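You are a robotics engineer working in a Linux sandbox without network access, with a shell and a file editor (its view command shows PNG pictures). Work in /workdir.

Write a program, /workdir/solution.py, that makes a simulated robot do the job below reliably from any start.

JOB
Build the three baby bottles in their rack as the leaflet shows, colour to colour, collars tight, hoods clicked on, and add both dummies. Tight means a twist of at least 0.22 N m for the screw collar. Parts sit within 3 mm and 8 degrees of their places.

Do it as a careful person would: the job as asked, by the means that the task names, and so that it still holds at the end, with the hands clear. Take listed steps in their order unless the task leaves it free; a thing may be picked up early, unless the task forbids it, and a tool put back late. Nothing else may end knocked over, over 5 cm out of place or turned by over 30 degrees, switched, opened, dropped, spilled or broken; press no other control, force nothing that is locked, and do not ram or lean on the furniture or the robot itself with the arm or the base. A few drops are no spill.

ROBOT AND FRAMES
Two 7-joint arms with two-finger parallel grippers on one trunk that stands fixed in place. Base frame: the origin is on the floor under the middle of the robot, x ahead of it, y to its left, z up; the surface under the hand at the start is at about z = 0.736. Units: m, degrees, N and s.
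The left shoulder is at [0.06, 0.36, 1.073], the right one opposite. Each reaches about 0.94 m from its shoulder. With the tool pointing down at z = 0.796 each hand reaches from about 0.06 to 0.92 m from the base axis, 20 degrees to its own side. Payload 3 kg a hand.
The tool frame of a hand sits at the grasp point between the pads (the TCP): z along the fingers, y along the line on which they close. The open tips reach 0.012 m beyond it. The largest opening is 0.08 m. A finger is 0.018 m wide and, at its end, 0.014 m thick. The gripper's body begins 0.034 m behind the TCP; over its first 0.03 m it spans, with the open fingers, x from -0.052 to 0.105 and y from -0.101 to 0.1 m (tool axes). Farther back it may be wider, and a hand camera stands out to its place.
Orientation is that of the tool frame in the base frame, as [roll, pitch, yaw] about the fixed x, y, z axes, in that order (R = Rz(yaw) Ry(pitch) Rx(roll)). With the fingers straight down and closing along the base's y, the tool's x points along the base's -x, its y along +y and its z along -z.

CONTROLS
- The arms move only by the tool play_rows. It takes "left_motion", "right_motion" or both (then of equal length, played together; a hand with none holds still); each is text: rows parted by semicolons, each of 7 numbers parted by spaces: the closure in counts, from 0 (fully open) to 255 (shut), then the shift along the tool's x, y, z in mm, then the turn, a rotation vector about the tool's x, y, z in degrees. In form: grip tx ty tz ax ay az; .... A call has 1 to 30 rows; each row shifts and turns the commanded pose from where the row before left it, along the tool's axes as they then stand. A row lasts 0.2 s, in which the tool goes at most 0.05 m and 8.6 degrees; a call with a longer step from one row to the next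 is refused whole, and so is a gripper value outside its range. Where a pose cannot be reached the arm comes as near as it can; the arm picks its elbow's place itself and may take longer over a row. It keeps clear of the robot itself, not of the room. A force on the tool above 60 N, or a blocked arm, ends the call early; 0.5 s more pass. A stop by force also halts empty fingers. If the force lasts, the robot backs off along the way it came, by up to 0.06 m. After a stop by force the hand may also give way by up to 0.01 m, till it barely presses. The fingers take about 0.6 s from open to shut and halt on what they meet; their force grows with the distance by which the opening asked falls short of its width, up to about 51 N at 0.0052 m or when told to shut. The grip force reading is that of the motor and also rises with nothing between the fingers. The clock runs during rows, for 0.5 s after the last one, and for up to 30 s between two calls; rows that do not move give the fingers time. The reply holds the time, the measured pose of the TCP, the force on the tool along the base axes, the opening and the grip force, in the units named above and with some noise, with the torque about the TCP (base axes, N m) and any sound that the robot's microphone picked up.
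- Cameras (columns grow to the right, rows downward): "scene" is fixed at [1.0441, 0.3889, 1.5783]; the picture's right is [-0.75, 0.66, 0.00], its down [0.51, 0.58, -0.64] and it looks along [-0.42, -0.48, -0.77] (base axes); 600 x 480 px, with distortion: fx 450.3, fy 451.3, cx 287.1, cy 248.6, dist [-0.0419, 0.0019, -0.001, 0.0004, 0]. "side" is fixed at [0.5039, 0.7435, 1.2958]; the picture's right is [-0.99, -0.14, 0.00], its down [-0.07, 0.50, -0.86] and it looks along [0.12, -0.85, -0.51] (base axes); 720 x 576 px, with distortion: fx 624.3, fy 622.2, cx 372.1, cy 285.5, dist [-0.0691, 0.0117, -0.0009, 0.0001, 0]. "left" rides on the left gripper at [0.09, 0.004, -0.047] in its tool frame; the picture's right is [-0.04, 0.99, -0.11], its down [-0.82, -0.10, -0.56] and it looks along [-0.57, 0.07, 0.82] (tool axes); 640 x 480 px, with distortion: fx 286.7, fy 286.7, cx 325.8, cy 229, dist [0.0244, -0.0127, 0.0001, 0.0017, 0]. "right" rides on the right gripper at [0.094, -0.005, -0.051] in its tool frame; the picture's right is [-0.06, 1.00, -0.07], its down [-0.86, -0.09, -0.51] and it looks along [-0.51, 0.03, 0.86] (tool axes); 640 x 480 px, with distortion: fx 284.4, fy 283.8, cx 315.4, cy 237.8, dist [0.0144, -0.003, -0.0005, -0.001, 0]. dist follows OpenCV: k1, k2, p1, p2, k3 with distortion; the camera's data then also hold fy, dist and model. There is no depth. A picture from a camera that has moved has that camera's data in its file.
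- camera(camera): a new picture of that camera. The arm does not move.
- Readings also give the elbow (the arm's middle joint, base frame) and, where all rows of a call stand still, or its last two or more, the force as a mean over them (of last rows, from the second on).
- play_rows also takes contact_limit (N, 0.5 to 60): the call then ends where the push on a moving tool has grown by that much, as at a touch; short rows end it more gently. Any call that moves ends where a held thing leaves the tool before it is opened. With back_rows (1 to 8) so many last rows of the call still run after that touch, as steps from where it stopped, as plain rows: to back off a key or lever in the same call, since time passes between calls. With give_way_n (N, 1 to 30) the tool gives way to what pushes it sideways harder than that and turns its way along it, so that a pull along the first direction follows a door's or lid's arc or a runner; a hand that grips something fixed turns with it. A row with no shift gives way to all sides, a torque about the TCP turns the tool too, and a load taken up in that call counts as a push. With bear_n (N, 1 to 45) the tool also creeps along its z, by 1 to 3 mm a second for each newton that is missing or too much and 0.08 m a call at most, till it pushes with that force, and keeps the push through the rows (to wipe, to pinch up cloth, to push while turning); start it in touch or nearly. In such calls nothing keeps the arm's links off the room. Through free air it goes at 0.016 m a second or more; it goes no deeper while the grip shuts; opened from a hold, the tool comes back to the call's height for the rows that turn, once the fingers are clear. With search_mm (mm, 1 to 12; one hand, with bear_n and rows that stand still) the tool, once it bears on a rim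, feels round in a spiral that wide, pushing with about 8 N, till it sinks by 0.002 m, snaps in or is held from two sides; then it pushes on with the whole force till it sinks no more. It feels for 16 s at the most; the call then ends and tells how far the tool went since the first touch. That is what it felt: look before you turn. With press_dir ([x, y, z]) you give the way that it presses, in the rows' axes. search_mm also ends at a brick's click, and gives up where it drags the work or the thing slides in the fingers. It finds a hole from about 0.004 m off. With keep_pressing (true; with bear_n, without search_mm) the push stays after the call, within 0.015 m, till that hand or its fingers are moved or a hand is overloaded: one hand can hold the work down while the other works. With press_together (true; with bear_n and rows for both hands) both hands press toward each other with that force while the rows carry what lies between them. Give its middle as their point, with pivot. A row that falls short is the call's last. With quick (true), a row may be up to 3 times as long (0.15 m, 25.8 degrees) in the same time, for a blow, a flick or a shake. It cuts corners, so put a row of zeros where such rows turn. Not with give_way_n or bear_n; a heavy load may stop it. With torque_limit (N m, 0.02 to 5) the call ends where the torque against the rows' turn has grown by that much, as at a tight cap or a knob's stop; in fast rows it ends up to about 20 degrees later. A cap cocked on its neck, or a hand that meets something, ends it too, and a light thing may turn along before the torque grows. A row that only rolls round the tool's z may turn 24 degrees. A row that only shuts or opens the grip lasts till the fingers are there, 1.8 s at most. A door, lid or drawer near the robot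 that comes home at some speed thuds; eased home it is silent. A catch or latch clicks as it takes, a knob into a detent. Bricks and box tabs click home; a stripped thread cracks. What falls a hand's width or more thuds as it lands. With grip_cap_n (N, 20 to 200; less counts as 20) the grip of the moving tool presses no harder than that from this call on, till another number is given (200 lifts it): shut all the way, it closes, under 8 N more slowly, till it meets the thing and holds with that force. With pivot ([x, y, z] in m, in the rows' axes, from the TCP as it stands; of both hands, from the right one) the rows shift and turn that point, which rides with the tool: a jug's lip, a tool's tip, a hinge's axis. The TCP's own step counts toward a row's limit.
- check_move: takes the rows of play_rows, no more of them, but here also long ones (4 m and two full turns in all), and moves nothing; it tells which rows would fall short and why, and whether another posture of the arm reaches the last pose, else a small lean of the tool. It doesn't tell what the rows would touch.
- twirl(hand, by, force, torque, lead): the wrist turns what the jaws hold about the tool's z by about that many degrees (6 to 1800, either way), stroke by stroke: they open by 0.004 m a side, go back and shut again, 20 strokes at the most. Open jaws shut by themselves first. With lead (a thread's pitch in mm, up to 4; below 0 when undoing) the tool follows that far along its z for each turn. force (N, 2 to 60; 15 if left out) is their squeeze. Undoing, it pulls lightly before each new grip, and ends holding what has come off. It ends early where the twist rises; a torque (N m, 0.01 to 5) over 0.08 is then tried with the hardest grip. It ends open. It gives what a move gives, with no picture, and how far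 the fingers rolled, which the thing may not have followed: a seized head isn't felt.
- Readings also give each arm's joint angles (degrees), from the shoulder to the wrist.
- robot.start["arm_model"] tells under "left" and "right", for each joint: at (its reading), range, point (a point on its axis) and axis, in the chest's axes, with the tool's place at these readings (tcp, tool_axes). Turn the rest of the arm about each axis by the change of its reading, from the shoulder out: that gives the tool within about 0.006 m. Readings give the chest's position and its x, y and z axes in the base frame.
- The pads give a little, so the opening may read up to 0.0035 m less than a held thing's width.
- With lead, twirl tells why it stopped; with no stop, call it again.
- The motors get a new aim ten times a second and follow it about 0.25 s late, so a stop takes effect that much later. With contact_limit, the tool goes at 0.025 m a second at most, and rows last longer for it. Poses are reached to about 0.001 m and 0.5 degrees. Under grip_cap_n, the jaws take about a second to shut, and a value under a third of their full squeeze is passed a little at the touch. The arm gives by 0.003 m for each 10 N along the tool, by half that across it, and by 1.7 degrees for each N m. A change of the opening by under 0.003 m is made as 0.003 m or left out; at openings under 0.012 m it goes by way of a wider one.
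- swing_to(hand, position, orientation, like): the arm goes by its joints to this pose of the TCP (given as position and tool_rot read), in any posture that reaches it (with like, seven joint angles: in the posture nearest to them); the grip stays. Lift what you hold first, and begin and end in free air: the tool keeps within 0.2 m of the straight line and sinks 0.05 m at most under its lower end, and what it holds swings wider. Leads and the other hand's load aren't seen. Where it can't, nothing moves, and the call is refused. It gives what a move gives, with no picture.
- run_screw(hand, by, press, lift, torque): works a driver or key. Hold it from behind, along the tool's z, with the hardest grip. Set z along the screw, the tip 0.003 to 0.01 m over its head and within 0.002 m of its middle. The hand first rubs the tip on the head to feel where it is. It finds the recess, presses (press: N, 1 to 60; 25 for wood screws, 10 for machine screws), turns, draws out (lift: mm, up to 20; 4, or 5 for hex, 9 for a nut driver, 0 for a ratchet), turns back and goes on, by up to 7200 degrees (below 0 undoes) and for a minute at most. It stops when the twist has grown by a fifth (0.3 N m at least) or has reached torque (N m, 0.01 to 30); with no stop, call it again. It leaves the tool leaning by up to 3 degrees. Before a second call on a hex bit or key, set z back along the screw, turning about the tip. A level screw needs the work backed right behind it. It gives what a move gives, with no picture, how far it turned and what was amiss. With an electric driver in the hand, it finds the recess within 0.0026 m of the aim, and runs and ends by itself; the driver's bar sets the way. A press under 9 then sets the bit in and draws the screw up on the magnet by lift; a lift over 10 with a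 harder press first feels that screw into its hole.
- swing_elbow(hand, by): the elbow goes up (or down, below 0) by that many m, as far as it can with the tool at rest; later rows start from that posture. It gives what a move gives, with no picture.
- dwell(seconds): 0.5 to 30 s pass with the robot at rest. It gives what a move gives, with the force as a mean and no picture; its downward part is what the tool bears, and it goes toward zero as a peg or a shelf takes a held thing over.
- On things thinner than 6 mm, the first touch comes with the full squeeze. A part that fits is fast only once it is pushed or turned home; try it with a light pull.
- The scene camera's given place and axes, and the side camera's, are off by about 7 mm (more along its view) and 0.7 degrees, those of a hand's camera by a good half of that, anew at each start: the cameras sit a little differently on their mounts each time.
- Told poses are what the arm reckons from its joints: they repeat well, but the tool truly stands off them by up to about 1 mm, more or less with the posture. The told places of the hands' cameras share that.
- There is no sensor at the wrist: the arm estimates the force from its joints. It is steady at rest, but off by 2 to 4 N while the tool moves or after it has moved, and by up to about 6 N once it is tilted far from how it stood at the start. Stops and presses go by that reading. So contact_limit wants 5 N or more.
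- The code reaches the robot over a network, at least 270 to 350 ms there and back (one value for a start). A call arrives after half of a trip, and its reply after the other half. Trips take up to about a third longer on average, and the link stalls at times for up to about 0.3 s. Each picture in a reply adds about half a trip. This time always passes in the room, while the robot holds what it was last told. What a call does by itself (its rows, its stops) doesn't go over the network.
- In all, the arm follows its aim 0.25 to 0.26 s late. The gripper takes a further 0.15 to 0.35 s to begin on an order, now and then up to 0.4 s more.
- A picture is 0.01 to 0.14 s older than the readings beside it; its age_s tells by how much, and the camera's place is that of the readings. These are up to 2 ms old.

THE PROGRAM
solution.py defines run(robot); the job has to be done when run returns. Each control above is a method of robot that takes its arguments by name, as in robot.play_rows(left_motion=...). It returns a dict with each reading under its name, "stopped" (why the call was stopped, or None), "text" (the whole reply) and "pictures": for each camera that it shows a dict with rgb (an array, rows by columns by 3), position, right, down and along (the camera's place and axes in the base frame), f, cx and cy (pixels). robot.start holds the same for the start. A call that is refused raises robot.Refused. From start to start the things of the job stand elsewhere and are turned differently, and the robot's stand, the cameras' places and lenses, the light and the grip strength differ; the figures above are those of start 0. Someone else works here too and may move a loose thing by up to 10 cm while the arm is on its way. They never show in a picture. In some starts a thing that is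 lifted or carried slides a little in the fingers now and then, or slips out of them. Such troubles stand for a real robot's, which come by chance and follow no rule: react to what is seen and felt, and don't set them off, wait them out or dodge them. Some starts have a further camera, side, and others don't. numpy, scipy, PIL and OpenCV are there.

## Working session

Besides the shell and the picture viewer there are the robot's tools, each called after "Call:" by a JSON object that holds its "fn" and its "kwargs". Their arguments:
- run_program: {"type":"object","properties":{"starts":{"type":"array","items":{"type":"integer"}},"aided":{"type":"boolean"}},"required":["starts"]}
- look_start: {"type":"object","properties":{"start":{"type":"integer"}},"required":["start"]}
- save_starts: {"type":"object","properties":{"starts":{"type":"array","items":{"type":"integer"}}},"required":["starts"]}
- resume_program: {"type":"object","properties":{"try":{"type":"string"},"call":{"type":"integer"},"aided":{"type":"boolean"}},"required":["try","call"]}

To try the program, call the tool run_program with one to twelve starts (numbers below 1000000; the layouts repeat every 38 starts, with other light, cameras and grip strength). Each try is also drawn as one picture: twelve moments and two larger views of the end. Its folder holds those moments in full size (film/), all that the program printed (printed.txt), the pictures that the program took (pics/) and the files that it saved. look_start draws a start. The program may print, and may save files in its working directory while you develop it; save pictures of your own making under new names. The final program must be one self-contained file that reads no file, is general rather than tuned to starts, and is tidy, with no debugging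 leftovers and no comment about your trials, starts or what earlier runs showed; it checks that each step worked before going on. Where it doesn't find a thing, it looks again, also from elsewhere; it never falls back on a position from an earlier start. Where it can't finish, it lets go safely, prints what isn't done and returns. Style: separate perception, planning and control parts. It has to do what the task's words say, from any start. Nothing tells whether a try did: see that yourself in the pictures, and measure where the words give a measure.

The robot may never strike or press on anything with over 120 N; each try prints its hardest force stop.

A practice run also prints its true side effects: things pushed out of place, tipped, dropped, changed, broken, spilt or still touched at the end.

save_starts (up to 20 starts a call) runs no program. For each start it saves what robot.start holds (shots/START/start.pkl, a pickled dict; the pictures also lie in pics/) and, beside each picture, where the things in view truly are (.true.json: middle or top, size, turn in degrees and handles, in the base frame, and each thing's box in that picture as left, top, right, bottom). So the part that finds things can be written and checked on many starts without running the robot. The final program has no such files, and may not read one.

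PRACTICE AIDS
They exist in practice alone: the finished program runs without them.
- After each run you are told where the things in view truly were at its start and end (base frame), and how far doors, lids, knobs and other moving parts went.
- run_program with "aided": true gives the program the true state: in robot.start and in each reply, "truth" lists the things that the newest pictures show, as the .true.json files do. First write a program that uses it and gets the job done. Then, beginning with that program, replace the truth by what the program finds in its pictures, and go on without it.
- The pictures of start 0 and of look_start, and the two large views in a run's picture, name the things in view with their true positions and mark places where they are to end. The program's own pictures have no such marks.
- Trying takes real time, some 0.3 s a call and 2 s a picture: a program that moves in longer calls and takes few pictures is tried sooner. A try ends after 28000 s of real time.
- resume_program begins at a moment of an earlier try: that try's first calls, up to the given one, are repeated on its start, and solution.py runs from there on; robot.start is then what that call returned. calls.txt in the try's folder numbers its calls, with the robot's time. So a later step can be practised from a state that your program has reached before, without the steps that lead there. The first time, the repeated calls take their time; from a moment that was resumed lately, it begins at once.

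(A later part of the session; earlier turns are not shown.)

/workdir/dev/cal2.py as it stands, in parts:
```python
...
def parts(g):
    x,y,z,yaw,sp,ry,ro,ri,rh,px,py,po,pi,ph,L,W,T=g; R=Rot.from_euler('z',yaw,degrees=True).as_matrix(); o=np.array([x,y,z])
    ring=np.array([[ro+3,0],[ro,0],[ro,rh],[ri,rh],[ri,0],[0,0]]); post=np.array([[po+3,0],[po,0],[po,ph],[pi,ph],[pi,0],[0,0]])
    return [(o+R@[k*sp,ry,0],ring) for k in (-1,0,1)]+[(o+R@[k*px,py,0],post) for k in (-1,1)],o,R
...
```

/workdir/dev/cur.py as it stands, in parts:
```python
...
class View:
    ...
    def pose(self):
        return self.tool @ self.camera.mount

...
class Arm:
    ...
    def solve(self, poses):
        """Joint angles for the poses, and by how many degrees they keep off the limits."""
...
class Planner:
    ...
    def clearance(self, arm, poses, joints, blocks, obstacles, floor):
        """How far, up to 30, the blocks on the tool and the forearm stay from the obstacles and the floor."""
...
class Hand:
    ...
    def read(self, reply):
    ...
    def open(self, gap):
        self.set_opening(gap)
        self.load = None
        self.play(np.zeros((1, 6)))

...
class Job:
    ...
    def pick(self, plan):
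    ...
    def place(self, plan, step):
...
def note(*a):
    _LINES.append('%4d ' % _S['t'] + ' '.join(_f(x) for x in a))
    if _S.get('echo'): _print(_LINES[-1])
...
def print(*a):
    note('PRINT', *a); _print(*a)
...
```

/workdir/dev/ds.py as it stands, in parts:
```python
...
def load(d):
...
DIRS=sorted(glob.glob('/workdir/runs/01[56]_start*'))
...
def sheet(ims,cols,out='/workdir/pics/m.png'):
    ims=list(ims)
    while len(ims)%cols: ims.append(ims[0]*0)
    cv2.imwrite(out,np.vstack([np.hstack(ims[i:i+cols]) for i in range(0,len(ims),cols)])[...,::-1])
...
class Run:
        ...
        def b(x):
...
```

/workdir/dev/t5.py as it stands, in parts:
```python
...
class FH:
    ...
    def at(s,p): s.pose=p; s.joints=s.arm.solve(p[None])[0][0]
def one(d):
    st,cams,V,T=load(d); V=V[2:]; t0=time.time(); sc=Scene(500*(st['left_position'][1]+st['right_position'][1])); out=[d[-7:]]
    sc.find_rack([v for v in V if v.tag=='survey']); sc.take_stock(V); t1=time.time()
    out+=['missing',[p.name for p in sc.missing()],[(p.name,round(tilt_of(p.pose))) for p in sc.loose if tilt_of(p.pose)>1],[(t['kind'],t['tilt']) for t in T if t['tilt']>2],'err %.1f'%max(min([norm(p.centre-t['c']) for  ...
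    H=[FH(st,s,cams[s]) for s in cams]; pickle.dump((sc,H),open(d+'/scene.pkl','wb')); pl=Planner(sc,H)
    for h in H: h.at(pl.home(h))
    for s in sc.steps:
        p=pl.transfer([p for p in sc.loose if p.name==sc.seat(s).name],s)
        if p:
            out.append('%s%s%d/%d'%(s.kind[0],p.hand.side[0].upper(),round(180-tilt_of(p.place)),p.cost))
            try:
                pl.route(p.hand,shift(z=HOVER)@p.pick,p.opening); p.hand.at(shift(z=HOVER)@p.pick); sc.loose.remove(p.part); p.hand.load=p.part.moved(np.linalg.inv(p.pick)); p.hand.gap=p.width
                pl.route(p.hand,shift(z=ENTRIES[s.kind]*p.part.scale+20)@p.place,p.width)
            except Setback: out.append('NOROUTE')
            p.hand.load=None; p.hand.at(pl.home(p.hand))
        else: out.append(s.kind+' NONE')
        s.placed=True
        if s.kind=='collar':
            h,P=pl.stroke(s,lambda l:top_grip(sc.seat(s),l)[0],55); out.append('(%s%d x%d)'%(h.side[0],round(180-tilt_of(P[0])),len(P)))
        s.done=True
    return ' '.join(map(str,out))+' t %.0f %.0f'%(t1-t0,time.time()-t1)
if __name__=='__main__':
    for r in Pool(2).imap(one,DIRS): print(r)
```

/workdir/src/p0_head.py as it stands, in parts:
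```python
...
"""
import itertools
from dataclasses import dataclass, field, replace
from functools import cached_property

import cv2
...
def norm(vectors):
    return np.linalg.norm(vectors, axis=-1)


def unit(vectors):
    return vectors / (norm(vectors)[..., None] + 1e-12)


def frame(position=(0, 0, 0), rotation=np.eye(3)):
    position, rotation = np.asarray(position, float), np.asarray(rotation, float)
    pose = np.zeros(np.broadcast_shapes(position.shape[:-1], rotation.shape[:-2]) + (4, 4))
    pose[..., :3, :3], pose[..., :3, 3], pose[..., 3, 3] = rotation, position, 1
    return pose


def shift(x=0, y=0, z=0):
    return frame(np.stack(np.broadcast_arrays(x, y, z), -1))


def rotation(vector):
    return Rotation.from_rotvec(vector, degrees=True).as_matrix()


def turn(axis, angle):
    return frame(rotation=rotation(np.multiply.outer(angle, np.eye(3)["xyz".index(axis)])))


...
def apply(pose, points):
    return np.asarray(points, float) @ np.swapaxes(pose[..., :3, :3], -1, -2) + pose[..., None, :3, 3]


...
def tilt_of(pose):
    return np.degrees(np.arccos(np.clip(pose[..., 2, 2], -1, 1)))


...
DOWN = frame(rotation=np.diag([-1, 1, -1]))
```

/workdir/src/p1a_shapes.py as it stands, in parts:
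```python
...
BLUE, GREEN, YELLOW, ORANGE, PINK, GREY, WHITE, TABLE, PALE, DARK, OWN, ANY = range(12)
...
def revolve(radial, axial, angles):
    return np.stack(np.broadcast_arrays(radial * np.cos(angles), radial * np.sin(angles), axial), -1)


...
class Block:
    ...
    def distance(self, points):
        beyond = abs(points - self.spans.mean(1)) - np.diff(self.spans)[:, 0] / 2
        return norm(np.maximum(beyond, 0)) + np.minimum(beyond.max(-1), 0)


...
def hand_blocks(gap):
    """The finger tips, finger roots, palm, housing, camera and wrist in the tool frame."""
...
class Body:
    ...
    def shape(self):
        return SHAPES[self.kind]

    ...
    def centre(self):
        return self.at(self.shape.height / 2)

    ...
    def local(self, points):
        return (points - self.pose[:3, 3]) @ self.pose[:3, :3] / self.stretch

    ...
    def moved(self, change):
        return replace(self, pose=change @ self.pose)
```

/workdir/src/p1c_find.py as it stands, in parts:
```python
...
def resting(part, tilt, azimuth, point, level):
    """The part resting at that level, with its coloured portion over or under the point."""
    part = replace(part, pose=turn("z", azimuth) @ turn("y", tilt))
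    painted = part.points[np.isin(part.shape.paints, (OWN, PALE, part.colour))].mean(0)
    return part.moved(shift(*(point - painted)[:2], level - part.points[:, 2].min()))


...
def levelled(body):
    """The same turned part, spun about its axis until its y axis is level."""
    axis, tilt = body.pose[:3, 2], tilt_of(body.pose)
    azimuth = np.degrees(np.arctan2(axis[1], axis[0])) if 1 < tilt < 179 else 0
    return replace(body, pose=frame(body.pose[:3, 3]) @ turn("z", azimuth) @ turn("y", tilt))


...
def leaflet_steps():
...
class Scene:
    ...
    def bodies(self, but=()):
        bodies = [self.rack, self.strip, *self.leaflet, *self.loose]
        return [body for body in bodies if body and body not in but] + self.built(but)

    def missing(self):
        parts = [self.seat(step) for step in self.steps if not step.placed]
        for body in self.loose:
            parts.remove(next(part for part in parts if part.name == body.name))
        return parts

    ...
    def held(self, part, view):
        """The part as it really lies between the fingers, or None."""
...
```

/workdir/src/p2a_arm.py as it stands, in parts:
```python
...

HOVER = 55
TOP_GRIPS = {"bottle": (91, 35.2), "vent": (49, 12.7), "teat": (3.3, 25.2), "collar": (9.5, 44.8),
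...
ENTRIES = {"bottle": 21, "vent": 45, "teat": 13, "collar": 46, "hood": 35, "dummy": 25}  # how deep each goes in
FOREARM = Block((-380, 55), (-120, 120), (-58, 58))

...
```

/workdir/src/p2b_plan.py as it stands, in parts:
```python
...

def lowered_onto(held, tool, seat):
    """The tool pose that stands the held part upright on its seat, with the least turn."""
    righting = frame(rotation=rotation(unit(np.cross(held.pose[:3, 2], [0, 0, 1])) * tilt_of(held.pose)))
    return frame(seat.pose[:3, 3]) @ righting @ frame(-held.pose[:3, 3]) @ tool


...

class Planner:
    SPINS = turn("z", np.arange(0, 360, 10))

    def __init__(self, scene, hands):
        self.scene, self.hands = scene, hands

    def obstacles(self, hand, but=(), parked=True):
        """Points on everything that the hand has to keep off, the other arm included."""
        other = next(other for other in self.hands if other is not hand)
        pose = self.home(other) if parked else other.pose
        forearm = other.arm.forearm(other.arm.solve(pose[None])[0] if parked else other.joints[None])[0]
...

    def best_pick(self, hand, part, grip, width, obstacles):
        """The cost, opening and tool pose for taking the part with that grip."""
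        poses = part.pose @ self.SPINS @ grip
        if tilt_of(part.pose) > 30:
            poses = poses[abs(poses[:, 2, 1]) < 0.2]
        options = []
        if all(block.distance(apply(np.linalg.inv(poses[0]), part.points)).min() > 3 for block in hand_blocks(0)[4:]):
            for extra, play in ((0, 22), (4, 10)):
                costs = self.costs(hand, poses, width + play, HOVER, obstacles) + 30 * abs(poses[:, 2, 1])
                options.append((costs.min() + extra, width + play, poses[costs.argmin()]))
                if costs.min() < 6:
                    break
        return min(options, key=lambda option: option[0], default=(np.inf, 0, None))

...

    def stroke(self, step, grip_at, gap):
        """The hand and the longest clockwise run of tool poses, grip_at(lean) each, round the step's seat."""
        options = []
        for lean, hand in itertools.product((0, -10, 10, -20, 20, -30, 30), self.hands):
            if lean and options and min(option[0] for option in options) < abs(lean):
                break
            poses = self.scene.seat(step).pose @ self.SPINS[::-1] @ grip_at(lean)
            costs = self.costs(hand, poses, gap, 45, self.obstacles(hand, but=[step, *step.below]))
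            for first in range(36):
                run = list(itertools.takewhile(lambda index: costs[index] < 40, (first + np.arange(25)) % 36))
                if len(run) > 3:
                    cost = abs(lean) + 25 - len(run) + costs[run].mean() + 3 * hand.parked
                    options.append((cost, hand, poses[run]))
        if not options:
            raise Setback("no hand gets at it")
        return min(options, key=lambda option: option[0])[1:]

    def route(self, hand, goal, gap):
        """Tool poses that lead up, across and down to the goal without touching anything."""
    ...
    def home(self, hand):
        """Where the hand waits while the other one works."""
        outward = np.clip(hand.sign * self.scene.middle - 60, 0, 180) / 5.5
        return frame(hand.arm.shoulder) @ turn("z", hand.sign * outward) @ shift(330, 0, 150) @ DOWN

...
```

```bash
cd /workdir && python3 - <<'E'
p='src/p0_head.py'; s=open(p).read()
s=s.replace('''import itertools
from dataclasses import dataclass, field, replace
from functools import cached_property
''','''import copy
import itertools
from dataclasses import dataclass, replace
from functools import cache, cached_property
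''')
open(p,'w').write(s)

p='src/p2a_arm.py'; s=open(p).read()
a=s.index("HOVER = 55"); b=s.index("FOREARM = ")
s=s[:a]+'''HOVER = 60
TOP_GRIPS = {"bottle": (93.5, 35.2), "vent": (50.2, 12.7), "teat": (4, 25.2), "collar": (7.5, 44.8),
             "hood": (7, 44.8), "dummy": (31, 16.6)}  # how far down the finger tips go, and the width there
SIDE_GRIPS = {"bottle": (50, 50), "vent": (46, 33.8), "teat": (4, 34.6), "collar": (9, 44.8),
              "hood": (12, 44.8), "dummy": (26, 40.2)}  # where a fallen part may be taken, and the width there
RELEASE_TILTS = {"bottle": {0: 0, 10: 30, 90: 300}, "vent": {0: 0, 72: 150}, "teat": {0: 0, 20: 20, 38: 60, 105: 300},
                 "collar": {0: 0, 18: 20, 34: 50, 100: 300}, "hood": {0: 0, 15: 20, 28: 50, 100: 300},
                 "dummy": {0: 0, 64: 150}}  # the tilts at which a part may be let go on the table, and their costs
ENTRIES = {"bottle": 21, "vent": 45, "teat": 13, "collar": 46, "hood": 35, "dummy": 25}  # how deep each goes in
'''+s[b:]
open(p,'w').write(s)

p='src/p2b_plan.py'; s=open(p).read()
a=s.index("def lowered_onto"); b=s.index("class Planner")
s=s[:a]+'''def lowered_onto(held, tool, target):
    """The tool pose that brings the held part to the target, with the least turn."""
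    axis, wanted = held.pose[:3, 2], target.pose[:3, 2]
    righting = rotation(unit(np.cross(axis, wanted)) * np.degrees(np.arccos(np.clip(axis @ wanted, -1, 1))))
    return frame(target.pose[:3, 3], righting) @ frame(-held.pose[:3, 3]) @ tool


def spun(pose, point, angles):
    """The pose turned round the vertical through the point."""
    return frame(point) @ turn("z", angles) @ frame(-point) @ pose


def lean_cost(lean):
    return abs(lean) / 6 + lean ** 2 / 200 if abs(lean) < 66 else np.inf


@dataclass(eq=False)
class Grip:
    """A tool pose in a part's frame."""
    pose: np.ndarray
    lean: float
    width: float


def top_grip(part, lean):
    tips, width = part.scale * np.array(TOP_GRIPS[part.kind])
    height = tips + 12 * abs(np.cos(np.radians(lean))) + 9 * abs(np.sin(np.radians(lean)))
    return Grip(shift(z=height) @ DOWN @ turn("y", lean), lean, width)


def top_grips(part):
    return [top_grip(part, lean) for size in (0, 5, 10, 15, *range(20, 93, 8)) for lean in {size, -size}]


def side_grips(part):
    height, width = part.scale * np.array(SIDE_GRIPS[part.kind])
    return [Grip(shift(z=height) @ DOWN @ turn("y", lean) @ shift(z=-4), lean, width)
            for size in range(60, 181, 10) for lean in (size, -size)]


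@dataclass
class Approach:
    """How the hand comes down to a body."""
    cost: float = np.inf
    body: Body = None
    pose: np.ndarray = None
    opening: float = 80


@dataclass
class Transfer:
    cost: float
    hand: object
    grip: Grip
    pick: Approach
    place: Approach


'''+s[b:]
s=s.replace('''    SPINS = turn("z", np.arange(0, 360, 10))
''','''    SPINS = np.arange(0, 360, 10)
''')
a=s.index("    def best_pick"); b=s.index("    def stroke")
s=s[:a]+'''    def approach(self, hand, body, grip, obstacles, free_to_turn=False):
        """The best way to come down to the body with that grip."""
        if tilt_of(body.pose) < 1:
            heading = np.degrees(np.arctan2(*self.scene.rack.pose[1::-1, 0]))
            places = spun(body.pose, body.centre, heading + self.SPINS)
        elif free_to_turn:
            places = spun(body.pose @ turn("z", 180 * (grip.lean > 0)), body.centre, self.SPINS)
        else:
            places = body.pose @ turn("z", self.SPINS)
            places = places[abs(places[:, 2, 1]) < 0.35]
        best, poses, points = Approach(), places @ grip.pose, apply(np.linalg.inv(body.pose @ grip.pose), body.points)
        if all(block.distance(points).min() > 3 for block in hand_blocks(0)[4:]):
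            for extra, play in ((0, 16), (4, 9)):
                if best.cost > extra + 8:
                    costs = extra + self.costs(hand, poses, grip.width + play, HOVER, obstacles) + 30 * abs(poses[:, 2, 1])
                    if costs.min() < best.cost:
                        index = costs.argmin()
                        best = Approach(costs[index], replace(body, pose=places[index]), poses[index], grip.width + play)
        return best

    def access(self, body):
        """How awkward it is for the better hand to get at an upright body."""
        best, obstacles = np.inf, cache(lambda hand: self.obstacles(hand, but=[body]))
        for grip, hand in itertools.product(top_grips(body), self.hands):
            if lean_cost(grip.lean) < best - 8:
                best = min(best, lean_cost(grip.lean) + self.approach(hand, body, grip, obstacles(hand)).cost)
        return best

    def transfer(self, parts, grips, targets, support=()):
        """The best way to take one of the parts to one of the targets (cost, body), or None."""
        obstacles = cache(lambda hand, body: self.obstacles(hand, but=[body, *support, *parts[:len(parts) == 1]]))
        approach = cache(lambda hand, body, grip: self.approach(hand, body, grip, obstacles(hand, body), body not in parts))
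        options = [(price + 3 * hand.parked + sum(lean_cost(abs(grip.lean) - tilt_of(body.pose)) for body in (part, target)),
                    hand, grip, part, target)
                   for hand, grip, part, (price, target) in itertools.product(self.hands, grips, parts, targets)]
        best, bound = None, np.inf
        for cost, hand, grip, part, target in sorted(options, key=lambda option: option[0]):
            for body in (part, target):
                if cost < bound:
                    cost += approach(hand, body, grip).cost
            if cost < bound:
                best, bound = Transfer(cost, hand, grip, approach(hand, part, grip), approach(hand, target, grip)), cost - 3
        return best

    def to_seat(self, parts, step):
        seat = self.scene.seat(step)
        return self.transfer(parts, top_grips(seat), [(0, seat)], step.below[-1:])

    def free_places(self, part, count):
        """The part standing on free spots of the table, as near as may be to both arms."""
        spots, places = self.scene.free_spots, []
        taken = np.vstack([body.points[::3, :2] for body in self.scene.bodies(but=[part])])
        room = np.array([norm(taken - spot).min() for spot in spots])
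        merit = 2 * np.minimum(room, 120) - np.max([norm(spots - hand.arm.shoulder[:2]) for hand in self.hands], 0)
        for spot in spots[room > 55][np.argsort(-merit[room > 55])]:
            if len(places) < count and all(norm(spot - place.centre[:2]) > 70 for place in places):
                places.append(Body(part.kind, shift(*spot, self.scene.level), part.scale, part.colour))
        return places

    def to_table(self, parts, step):
        """The best way to set one of the parts down, if possible upright, where it is easy to take to its seat."""
        later, targets = Planner(self.scene.foreseen(step), self.hands), []
        for standing in self.free_places(parts[0], 4):
            onward = later.to_seat([standing], later.scene.steps[self.scene.steps.index(step)])
            if onward:
                targets += [(onward.cost + price, resting(standing, tilt, 0, standing.centre, self.scene.level))
                            for tilt, price in RELEASE_TILTS[step.kind].items()]
        return self.transfer(parts, top_grips(parts[0]) + side_grips(parts[0]), targets)

    def hemmed_in(self, step):
        """The loose parts for this step that the hands won't get at once the steps before it are done."""
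        later = Planner(self.scene.foreseen(step), self.hands)
        return [part for part in self.scene.parts_for(step) if norm(part.centre - self.scene.rack.centre) < 260
                and tilt_of(part.pose) < 1 and later.access(part) > 45]

    def rack_shift(self):
        """A short slide of the rack, or none, that lets the hands get at both posts beside the finished bottles."""
        def awkwardness(offset):
            later = Planner(self.scene.foreseen(self.scene.steps[-2], offset), self.hands)
            return sum(min(later.access(later.scene.seat(step)), 200) for step in self.scene.steps[-2:])

        rack, options = self.scene.rack, [(awkwardness(np.zeros(3)), np.zeros(3))]
        if options[0][0] > 110:
            around = np.vstack([body.points for body in (self.scene.strip, *self.scene.leaflet, *self.scene.loose)])
            for offset in revolve(44, 0, np.radians(np.arange(120, 241, 20))):
                in_the_way = rack.shape.solids[0].distance(rack.local(around - offset)).min() < 4
                options.append((awkwardness(offset) + 30 + 60 * in_the_way, offset))
        note("shift", *[cost for cost, _ in options])  # dev
        return min(options, key=lambda option: option[0])[1]

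'''+s[b:]
s=s.replace("poses = self.scene.seat(step).pose @ self.SPINS[::-1] @ grip_at(lean)",'poses = self.scene.seat(step).pose @ turn("z", -self.SPINS) @ grip_at(lean)')
open(p,'w').write(s)

p='src/p1c_find.py'; s=open(p).read()
s=s.replace('''    def missing(self):''','''    def parts_for(self, step):
        return [part for part in self.loose if (part.kind, part.colour) == (step.kind, step.colour)]

    def foreseen(self, step, offset=(0, 0, 0)):
        """The scene when that step is due, without the loose parts and with the rack slid by the offset."""
        scene = copy.copy(self)
        scene.steps, scene.loose, scene.rack = leaflet_steps(), [], self.rack.moved(frame(offset))
        for earlier in scene.steps[:self.steps.index(step)]:
            earlier.placed = earlier.done = True
        return scene

    def missing(self):''')
open(p,'w').write(s)
E
cat > dev/t6.py <<'E'
from ds import *
from t5 import FH
from multiprocessing import Pool
def simulate(sc,H,out):
    pl=Planner(sc,H); t1=time.time()
    for h in H: h.at(pl.home(h))
    def do(p,tag):
        out.append('%s%s%d/%d'%(tag,p.hand.side[0].upper(),p.grip.lean,p.cost))
        try:
            pl.route(p.hand,shift(z=HOVER)@p.pick.pose,p.pick.opening)
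        except Setback: out.append('NOROUTE1')
        p.hand.at(shift(z=HOVER)@p.pick.pose); sc.loose.remove(min(sc.loose,key=lambda b:norm(b.centre-p.pick.body.centre))); p.hand.load=p.pick.body.moved(np.linalg.inv(p.pick.pose)); p.hand.gap=p.grip.width
        try: pl.route(p.hand,shift(z=HOVER+15)@p.place.pose,p.grip.width)
        except Setback: out.append('NOROUTE2')
        p.hand.load=None; p.hand.at(pl.home(p.hand))
    def relay(parts,s,tag):
        p=pl.to_table(parts,s)
        if not p: out.append(tag+' NORELAY'); return
        t=round(tilt_of(p.place.body.pose)); do(p,'[%s %d>%d@%d,%d]'%(tag,tilt_of(p.pick.body.pose),t,*p.place.body.centre[:2]))
        sc.loose.append(levelled(p.place.body) if t>50 else replace(p.place.body,pose=shift(*p.place.body.centre[:2],sc.level)))
    for s in sc.steps[:2:-1]:
        for part in pl.hemmed_in(s): relay([part],s,'early '+s.kind)
    for s in sc.steps:
        if s is sc.steps[12]:
            o=pl.rack_shift(); sc.rack=sc.rack.moved(frame(o))
            if o.any(): out.append('SHIFT%s'%o.round())
        for _ in range(3):
            p=pl.to_seat(sc.parts_for(s),s)
            if p: do(p,s.kind[0]); break
            relay(sc.parts_for(s),s,s.kind)
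        else: out.append(s.kind+' NONE')
        s.placed=True
        if s.kind=='collar':
            h,P=pl.stroke(s,lambda l:top_grip(sc.seat(s),l).pose,55); out.append('(%s%d x%d)'%(h.side[0],round(180-tilt_of(P[0])),len(P)))
        s.done=True
    return ' '.join(map(str,out))+' t %.0f'%(time.time()-t1)
def one(d): return simulate(*pickle.load(open(d+'/scene.pkl','rb')),[d[-7:]])
if __name__=='__main__':
    for r in Pool(2).imap(one,[d for d in DIRS if int(d.split('start')[1])<38]): print(r)
E
export OMP_NUM_THREADS=1 OPENBLAS_NUM_THREADS=1; cd dev && timeout 550 python3 t6.py
```

```text
_start0 bL0/8 bL-5/7 bL0/5 vL-5/5 vR0/3 vR5/8 tL-5/5 tL0/6 tR0/10 cL0/10 (l0 x25) cR10/10 (r10 x25) cL0/5 (r0 x25) hL-5/7 hR0/8 hR0/8 dR-10/31 dR-5/35 t 22
start32 bL10/16 bL0/4 bL0/3 vL0/4 vR0/3 vL20/19 tL0/3 tL0/3 tL-5/10 cL5/8 (l0 x25) cL5/7 (l0 x5) cL0/5 (r0 x24) hL20/37 hL0/7 hL0/11 dR-10/24 dR-10/24 t 23
start10 bL0/3 bL0/3 bL0/3 vR0/3 vR5/8 vL-44/88 tR0/3 tL0/12 tL10/11 cR15/14 (l0 x25) cR0/4 (r10 x25) cL-5/5 (r0 x25) hL0/5 hL0/7 hL0/7 dR0/49 dR52/72 t 22
start11 [early collar 0>0@540,208]R-5/33 bL0/3 bL0/3 bL0/3 vL0/3 vL0/3 vR0/3 tL0/4 tR0/3 tR10/9 cR0/5 (l0 x15) cR5/12 (r0 x5) cL0/3 (r0 x15) hL0/8 hL0/8 hR0/7 dR-10/23 dL-10/23 t 25
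start13 bL0/3 bL0/4 bL-5/6 vL0/3 vR0/3 vR0/4 tL0/3 tL0/3 tR0/4 cR0/4 (l0 x25) cL0/3 (r10 x25) cR5/11 (r0 x25) hL10/17 hR15/15 hL-5/9 dR-5/40 dR52/57 t 21
start15 bL0/3 bR0/3 bL0/3 vR0/4 vR0/3 vR5/8 tL0/3 tL0/3 tR5/11 cL0/4 (l0 x25) cR5/19 (l10 x25) cL0/8 (r0 x25) hR5/13 hL-5/12 hL0/9 dR-20/45 dR60/47 t 24
_start2 bL0/3 bL0/3 bL-5/6 vL0/3 vL0/3 vR0/3 tL0/3 tL0/3 tR0/3 cR28/46 (l0 x25) cR10/10 (l0 x4) cL-10/17 (r0 x23) hL0/7 hR10/14 hR15/16 dR-5/30 dL-15/34 t 26
start20 [early vent 0>0@600,6]R28/39 bL-5/7 bL0/3 bL0/3 vL-5/6 vL-15/14 vent NORELAY vent NORELAY vent NORELAY vent NONE tL-5/9 tL0/3 tL10/10 cL-5/6 (l10 x4) cL28/31 (l0 x13) cL0/3 (l0 x25) SHIFT[-41.  15.   0.] hR-5/14 hL-10/15 hR36/47 [dummy 0>0@600,-133]R0/34 dL-5/31 [dummy 0>0@600,-133]R28/52 dL-5/26 t 67
start22 bL0/13 bL0/4 bL0/7 vR0/3 vR0/5 vR0/3 tR0/5 tL10/10 tR-15/18 cR0/8 (r0 x20) cL0/4 (r10 x25) cL15/20 (r0 x23) hL5/13 hL0/7 hR0/7 dR-5/32 dR-5/34 t 23
start25 bL0/6 bL0/3 bL0/3 vL0/3 vL0/3 vR0/3 tL0/3 tL0/6 tL5/10 cL0/3 (l0 x19) cR-10/9 (l10 x25) cL0/3 (l0 x24) hL10/16 hL0/5 hR0/6 dL-28/41 dL-28/44 t 20
start35 bR0/3 bL0/3 bL15/19 vL0/3 vL0/4 vL20/20 tR0/4 tL5/8 tL5/13 cL0/3 (r0 x25) cR0/8 (l10 x25) cL10/11 (l0 x25) hL0/7 hR-5/15 hL0/5 [dummy 0>0@440,4]R-15/55 dL-15/38 [dummy 69>64@492,-36]R-60/208 [dummy 64>0@500,-36]R-28/74 dL-5/40 t 55
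_start4 [early collar 0>0@660,-250]R15/28 bL0/3 bL0/3 bL0/3 vR0/4 vR0/3 vR-36/42 tL0/3 tL0/3 tR0/3 cR0/5 (l0 x25) cR0/8 (r0 x14) cL0/4 (r0 x25) hL0/6 hR0/6 hL0/6 dR-5/30 [dummy 68>64@532,269]R-70/187 dL-28/43 t 34
```

```bash
cd /workdir/dev && export OMP_NUM_THREADS=1 OPENBLAS_NUM_THREADS=1 && cat >> ds.py <<'E'
def plan_view(sc,z=.6):
    im=np.full((int(900*z),int(1700*z),3),255,np.uint8); f=lambda p:(int((sc.middle+850-p[1])*z),int((1150-p[0])*z))
    for p in sc.free_spots: cv2.circle(im,f(p),1,(200,255,200),-1)
    for p in sc.walls: cv2.circle(im,f(p),2,(0,0,0),-1)
    for b in sc.bodies():
        for p in b.points: cv2.circle(im,f(p),0,(150,150,150) if b.colour==ANY else (0,0,255),-1)
    for b in sc.loose: cv2.putText(im,b.name,f(b.centre),0,.4,(255,0,0))
    return im
E
python3 - <<'E'
from ds import *
from t5 import FH
d=[d for d in DIRS if d.endswith('start20')][0]
sc,H=pickle.load(open(d+'/scene.pkl','rb')); pl=Planner(sc,H); sheet([plan_view(sc)],1)
p=min(sc.loose,key=lambda b:norm(b.centre[:2]-[951,-258])); h=H[1]; ob=pl.obstacles(h,[p]); print(p.centre)
for lean in(-44,-36,-28,-20,20,28,36,44,52,60):
    g=top_grip(p,lean); P=p.pose@turn('z',pl.SPINS)@g.pose; J,sp=h.arm.solve(P); sp2=h.arm.solve(shift(z=60)@P)[1]; room=pl.clearance(h.arm,P,J,hand_blocks(g.width+9),ob,sc.level)
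    print(lean,[(i,int(sp[i]),int(sp2[i]),int(room[i])) for i in range(36) if sp[i]>-10],J[sp.argmax()].round())
E
```

```text
[ 950.   -256.8   769.25]
-44 [(0, 0, 0, -5), (1, -1, -1, -4), (2, -2, 3, -5), (35, -4, 5, -5)] [  6.  81.   0.  42. -18.  13.  22.]
-36 [] [ 7. 85.  0. 34. -8. 28. 13.]
-28 [] [ 7. 70.  0. 52. -6. 30. 11.]
-20 [] [ 7. 58.  0. 67. -5. 35. 11.]
20 [] [   8.   20.    0.  121. -181.   56. -160.]
28 [] [   5.   89.    0.   47. -122.  349. -218.]
36 [] [ 62. 137.   0.  34. 276. 154. -56.]
44 [(17, -4, 5, 15), (18, 0, 0, 17), (19, -1, -1, 30)] [   6.   81.    0.   42.  -18.   13. -158.]
52 [(16, -7, 5, 29), (17, -3, 0, 22), (21, -5, -1, 30)] [   5.   83.    0.   38.  -56.   14. -115.]
60 [(16, -6, 5, 17), (21, -6, 5, 18)] [ 8. 84.  0. 36. 82. 20. 87.]
```

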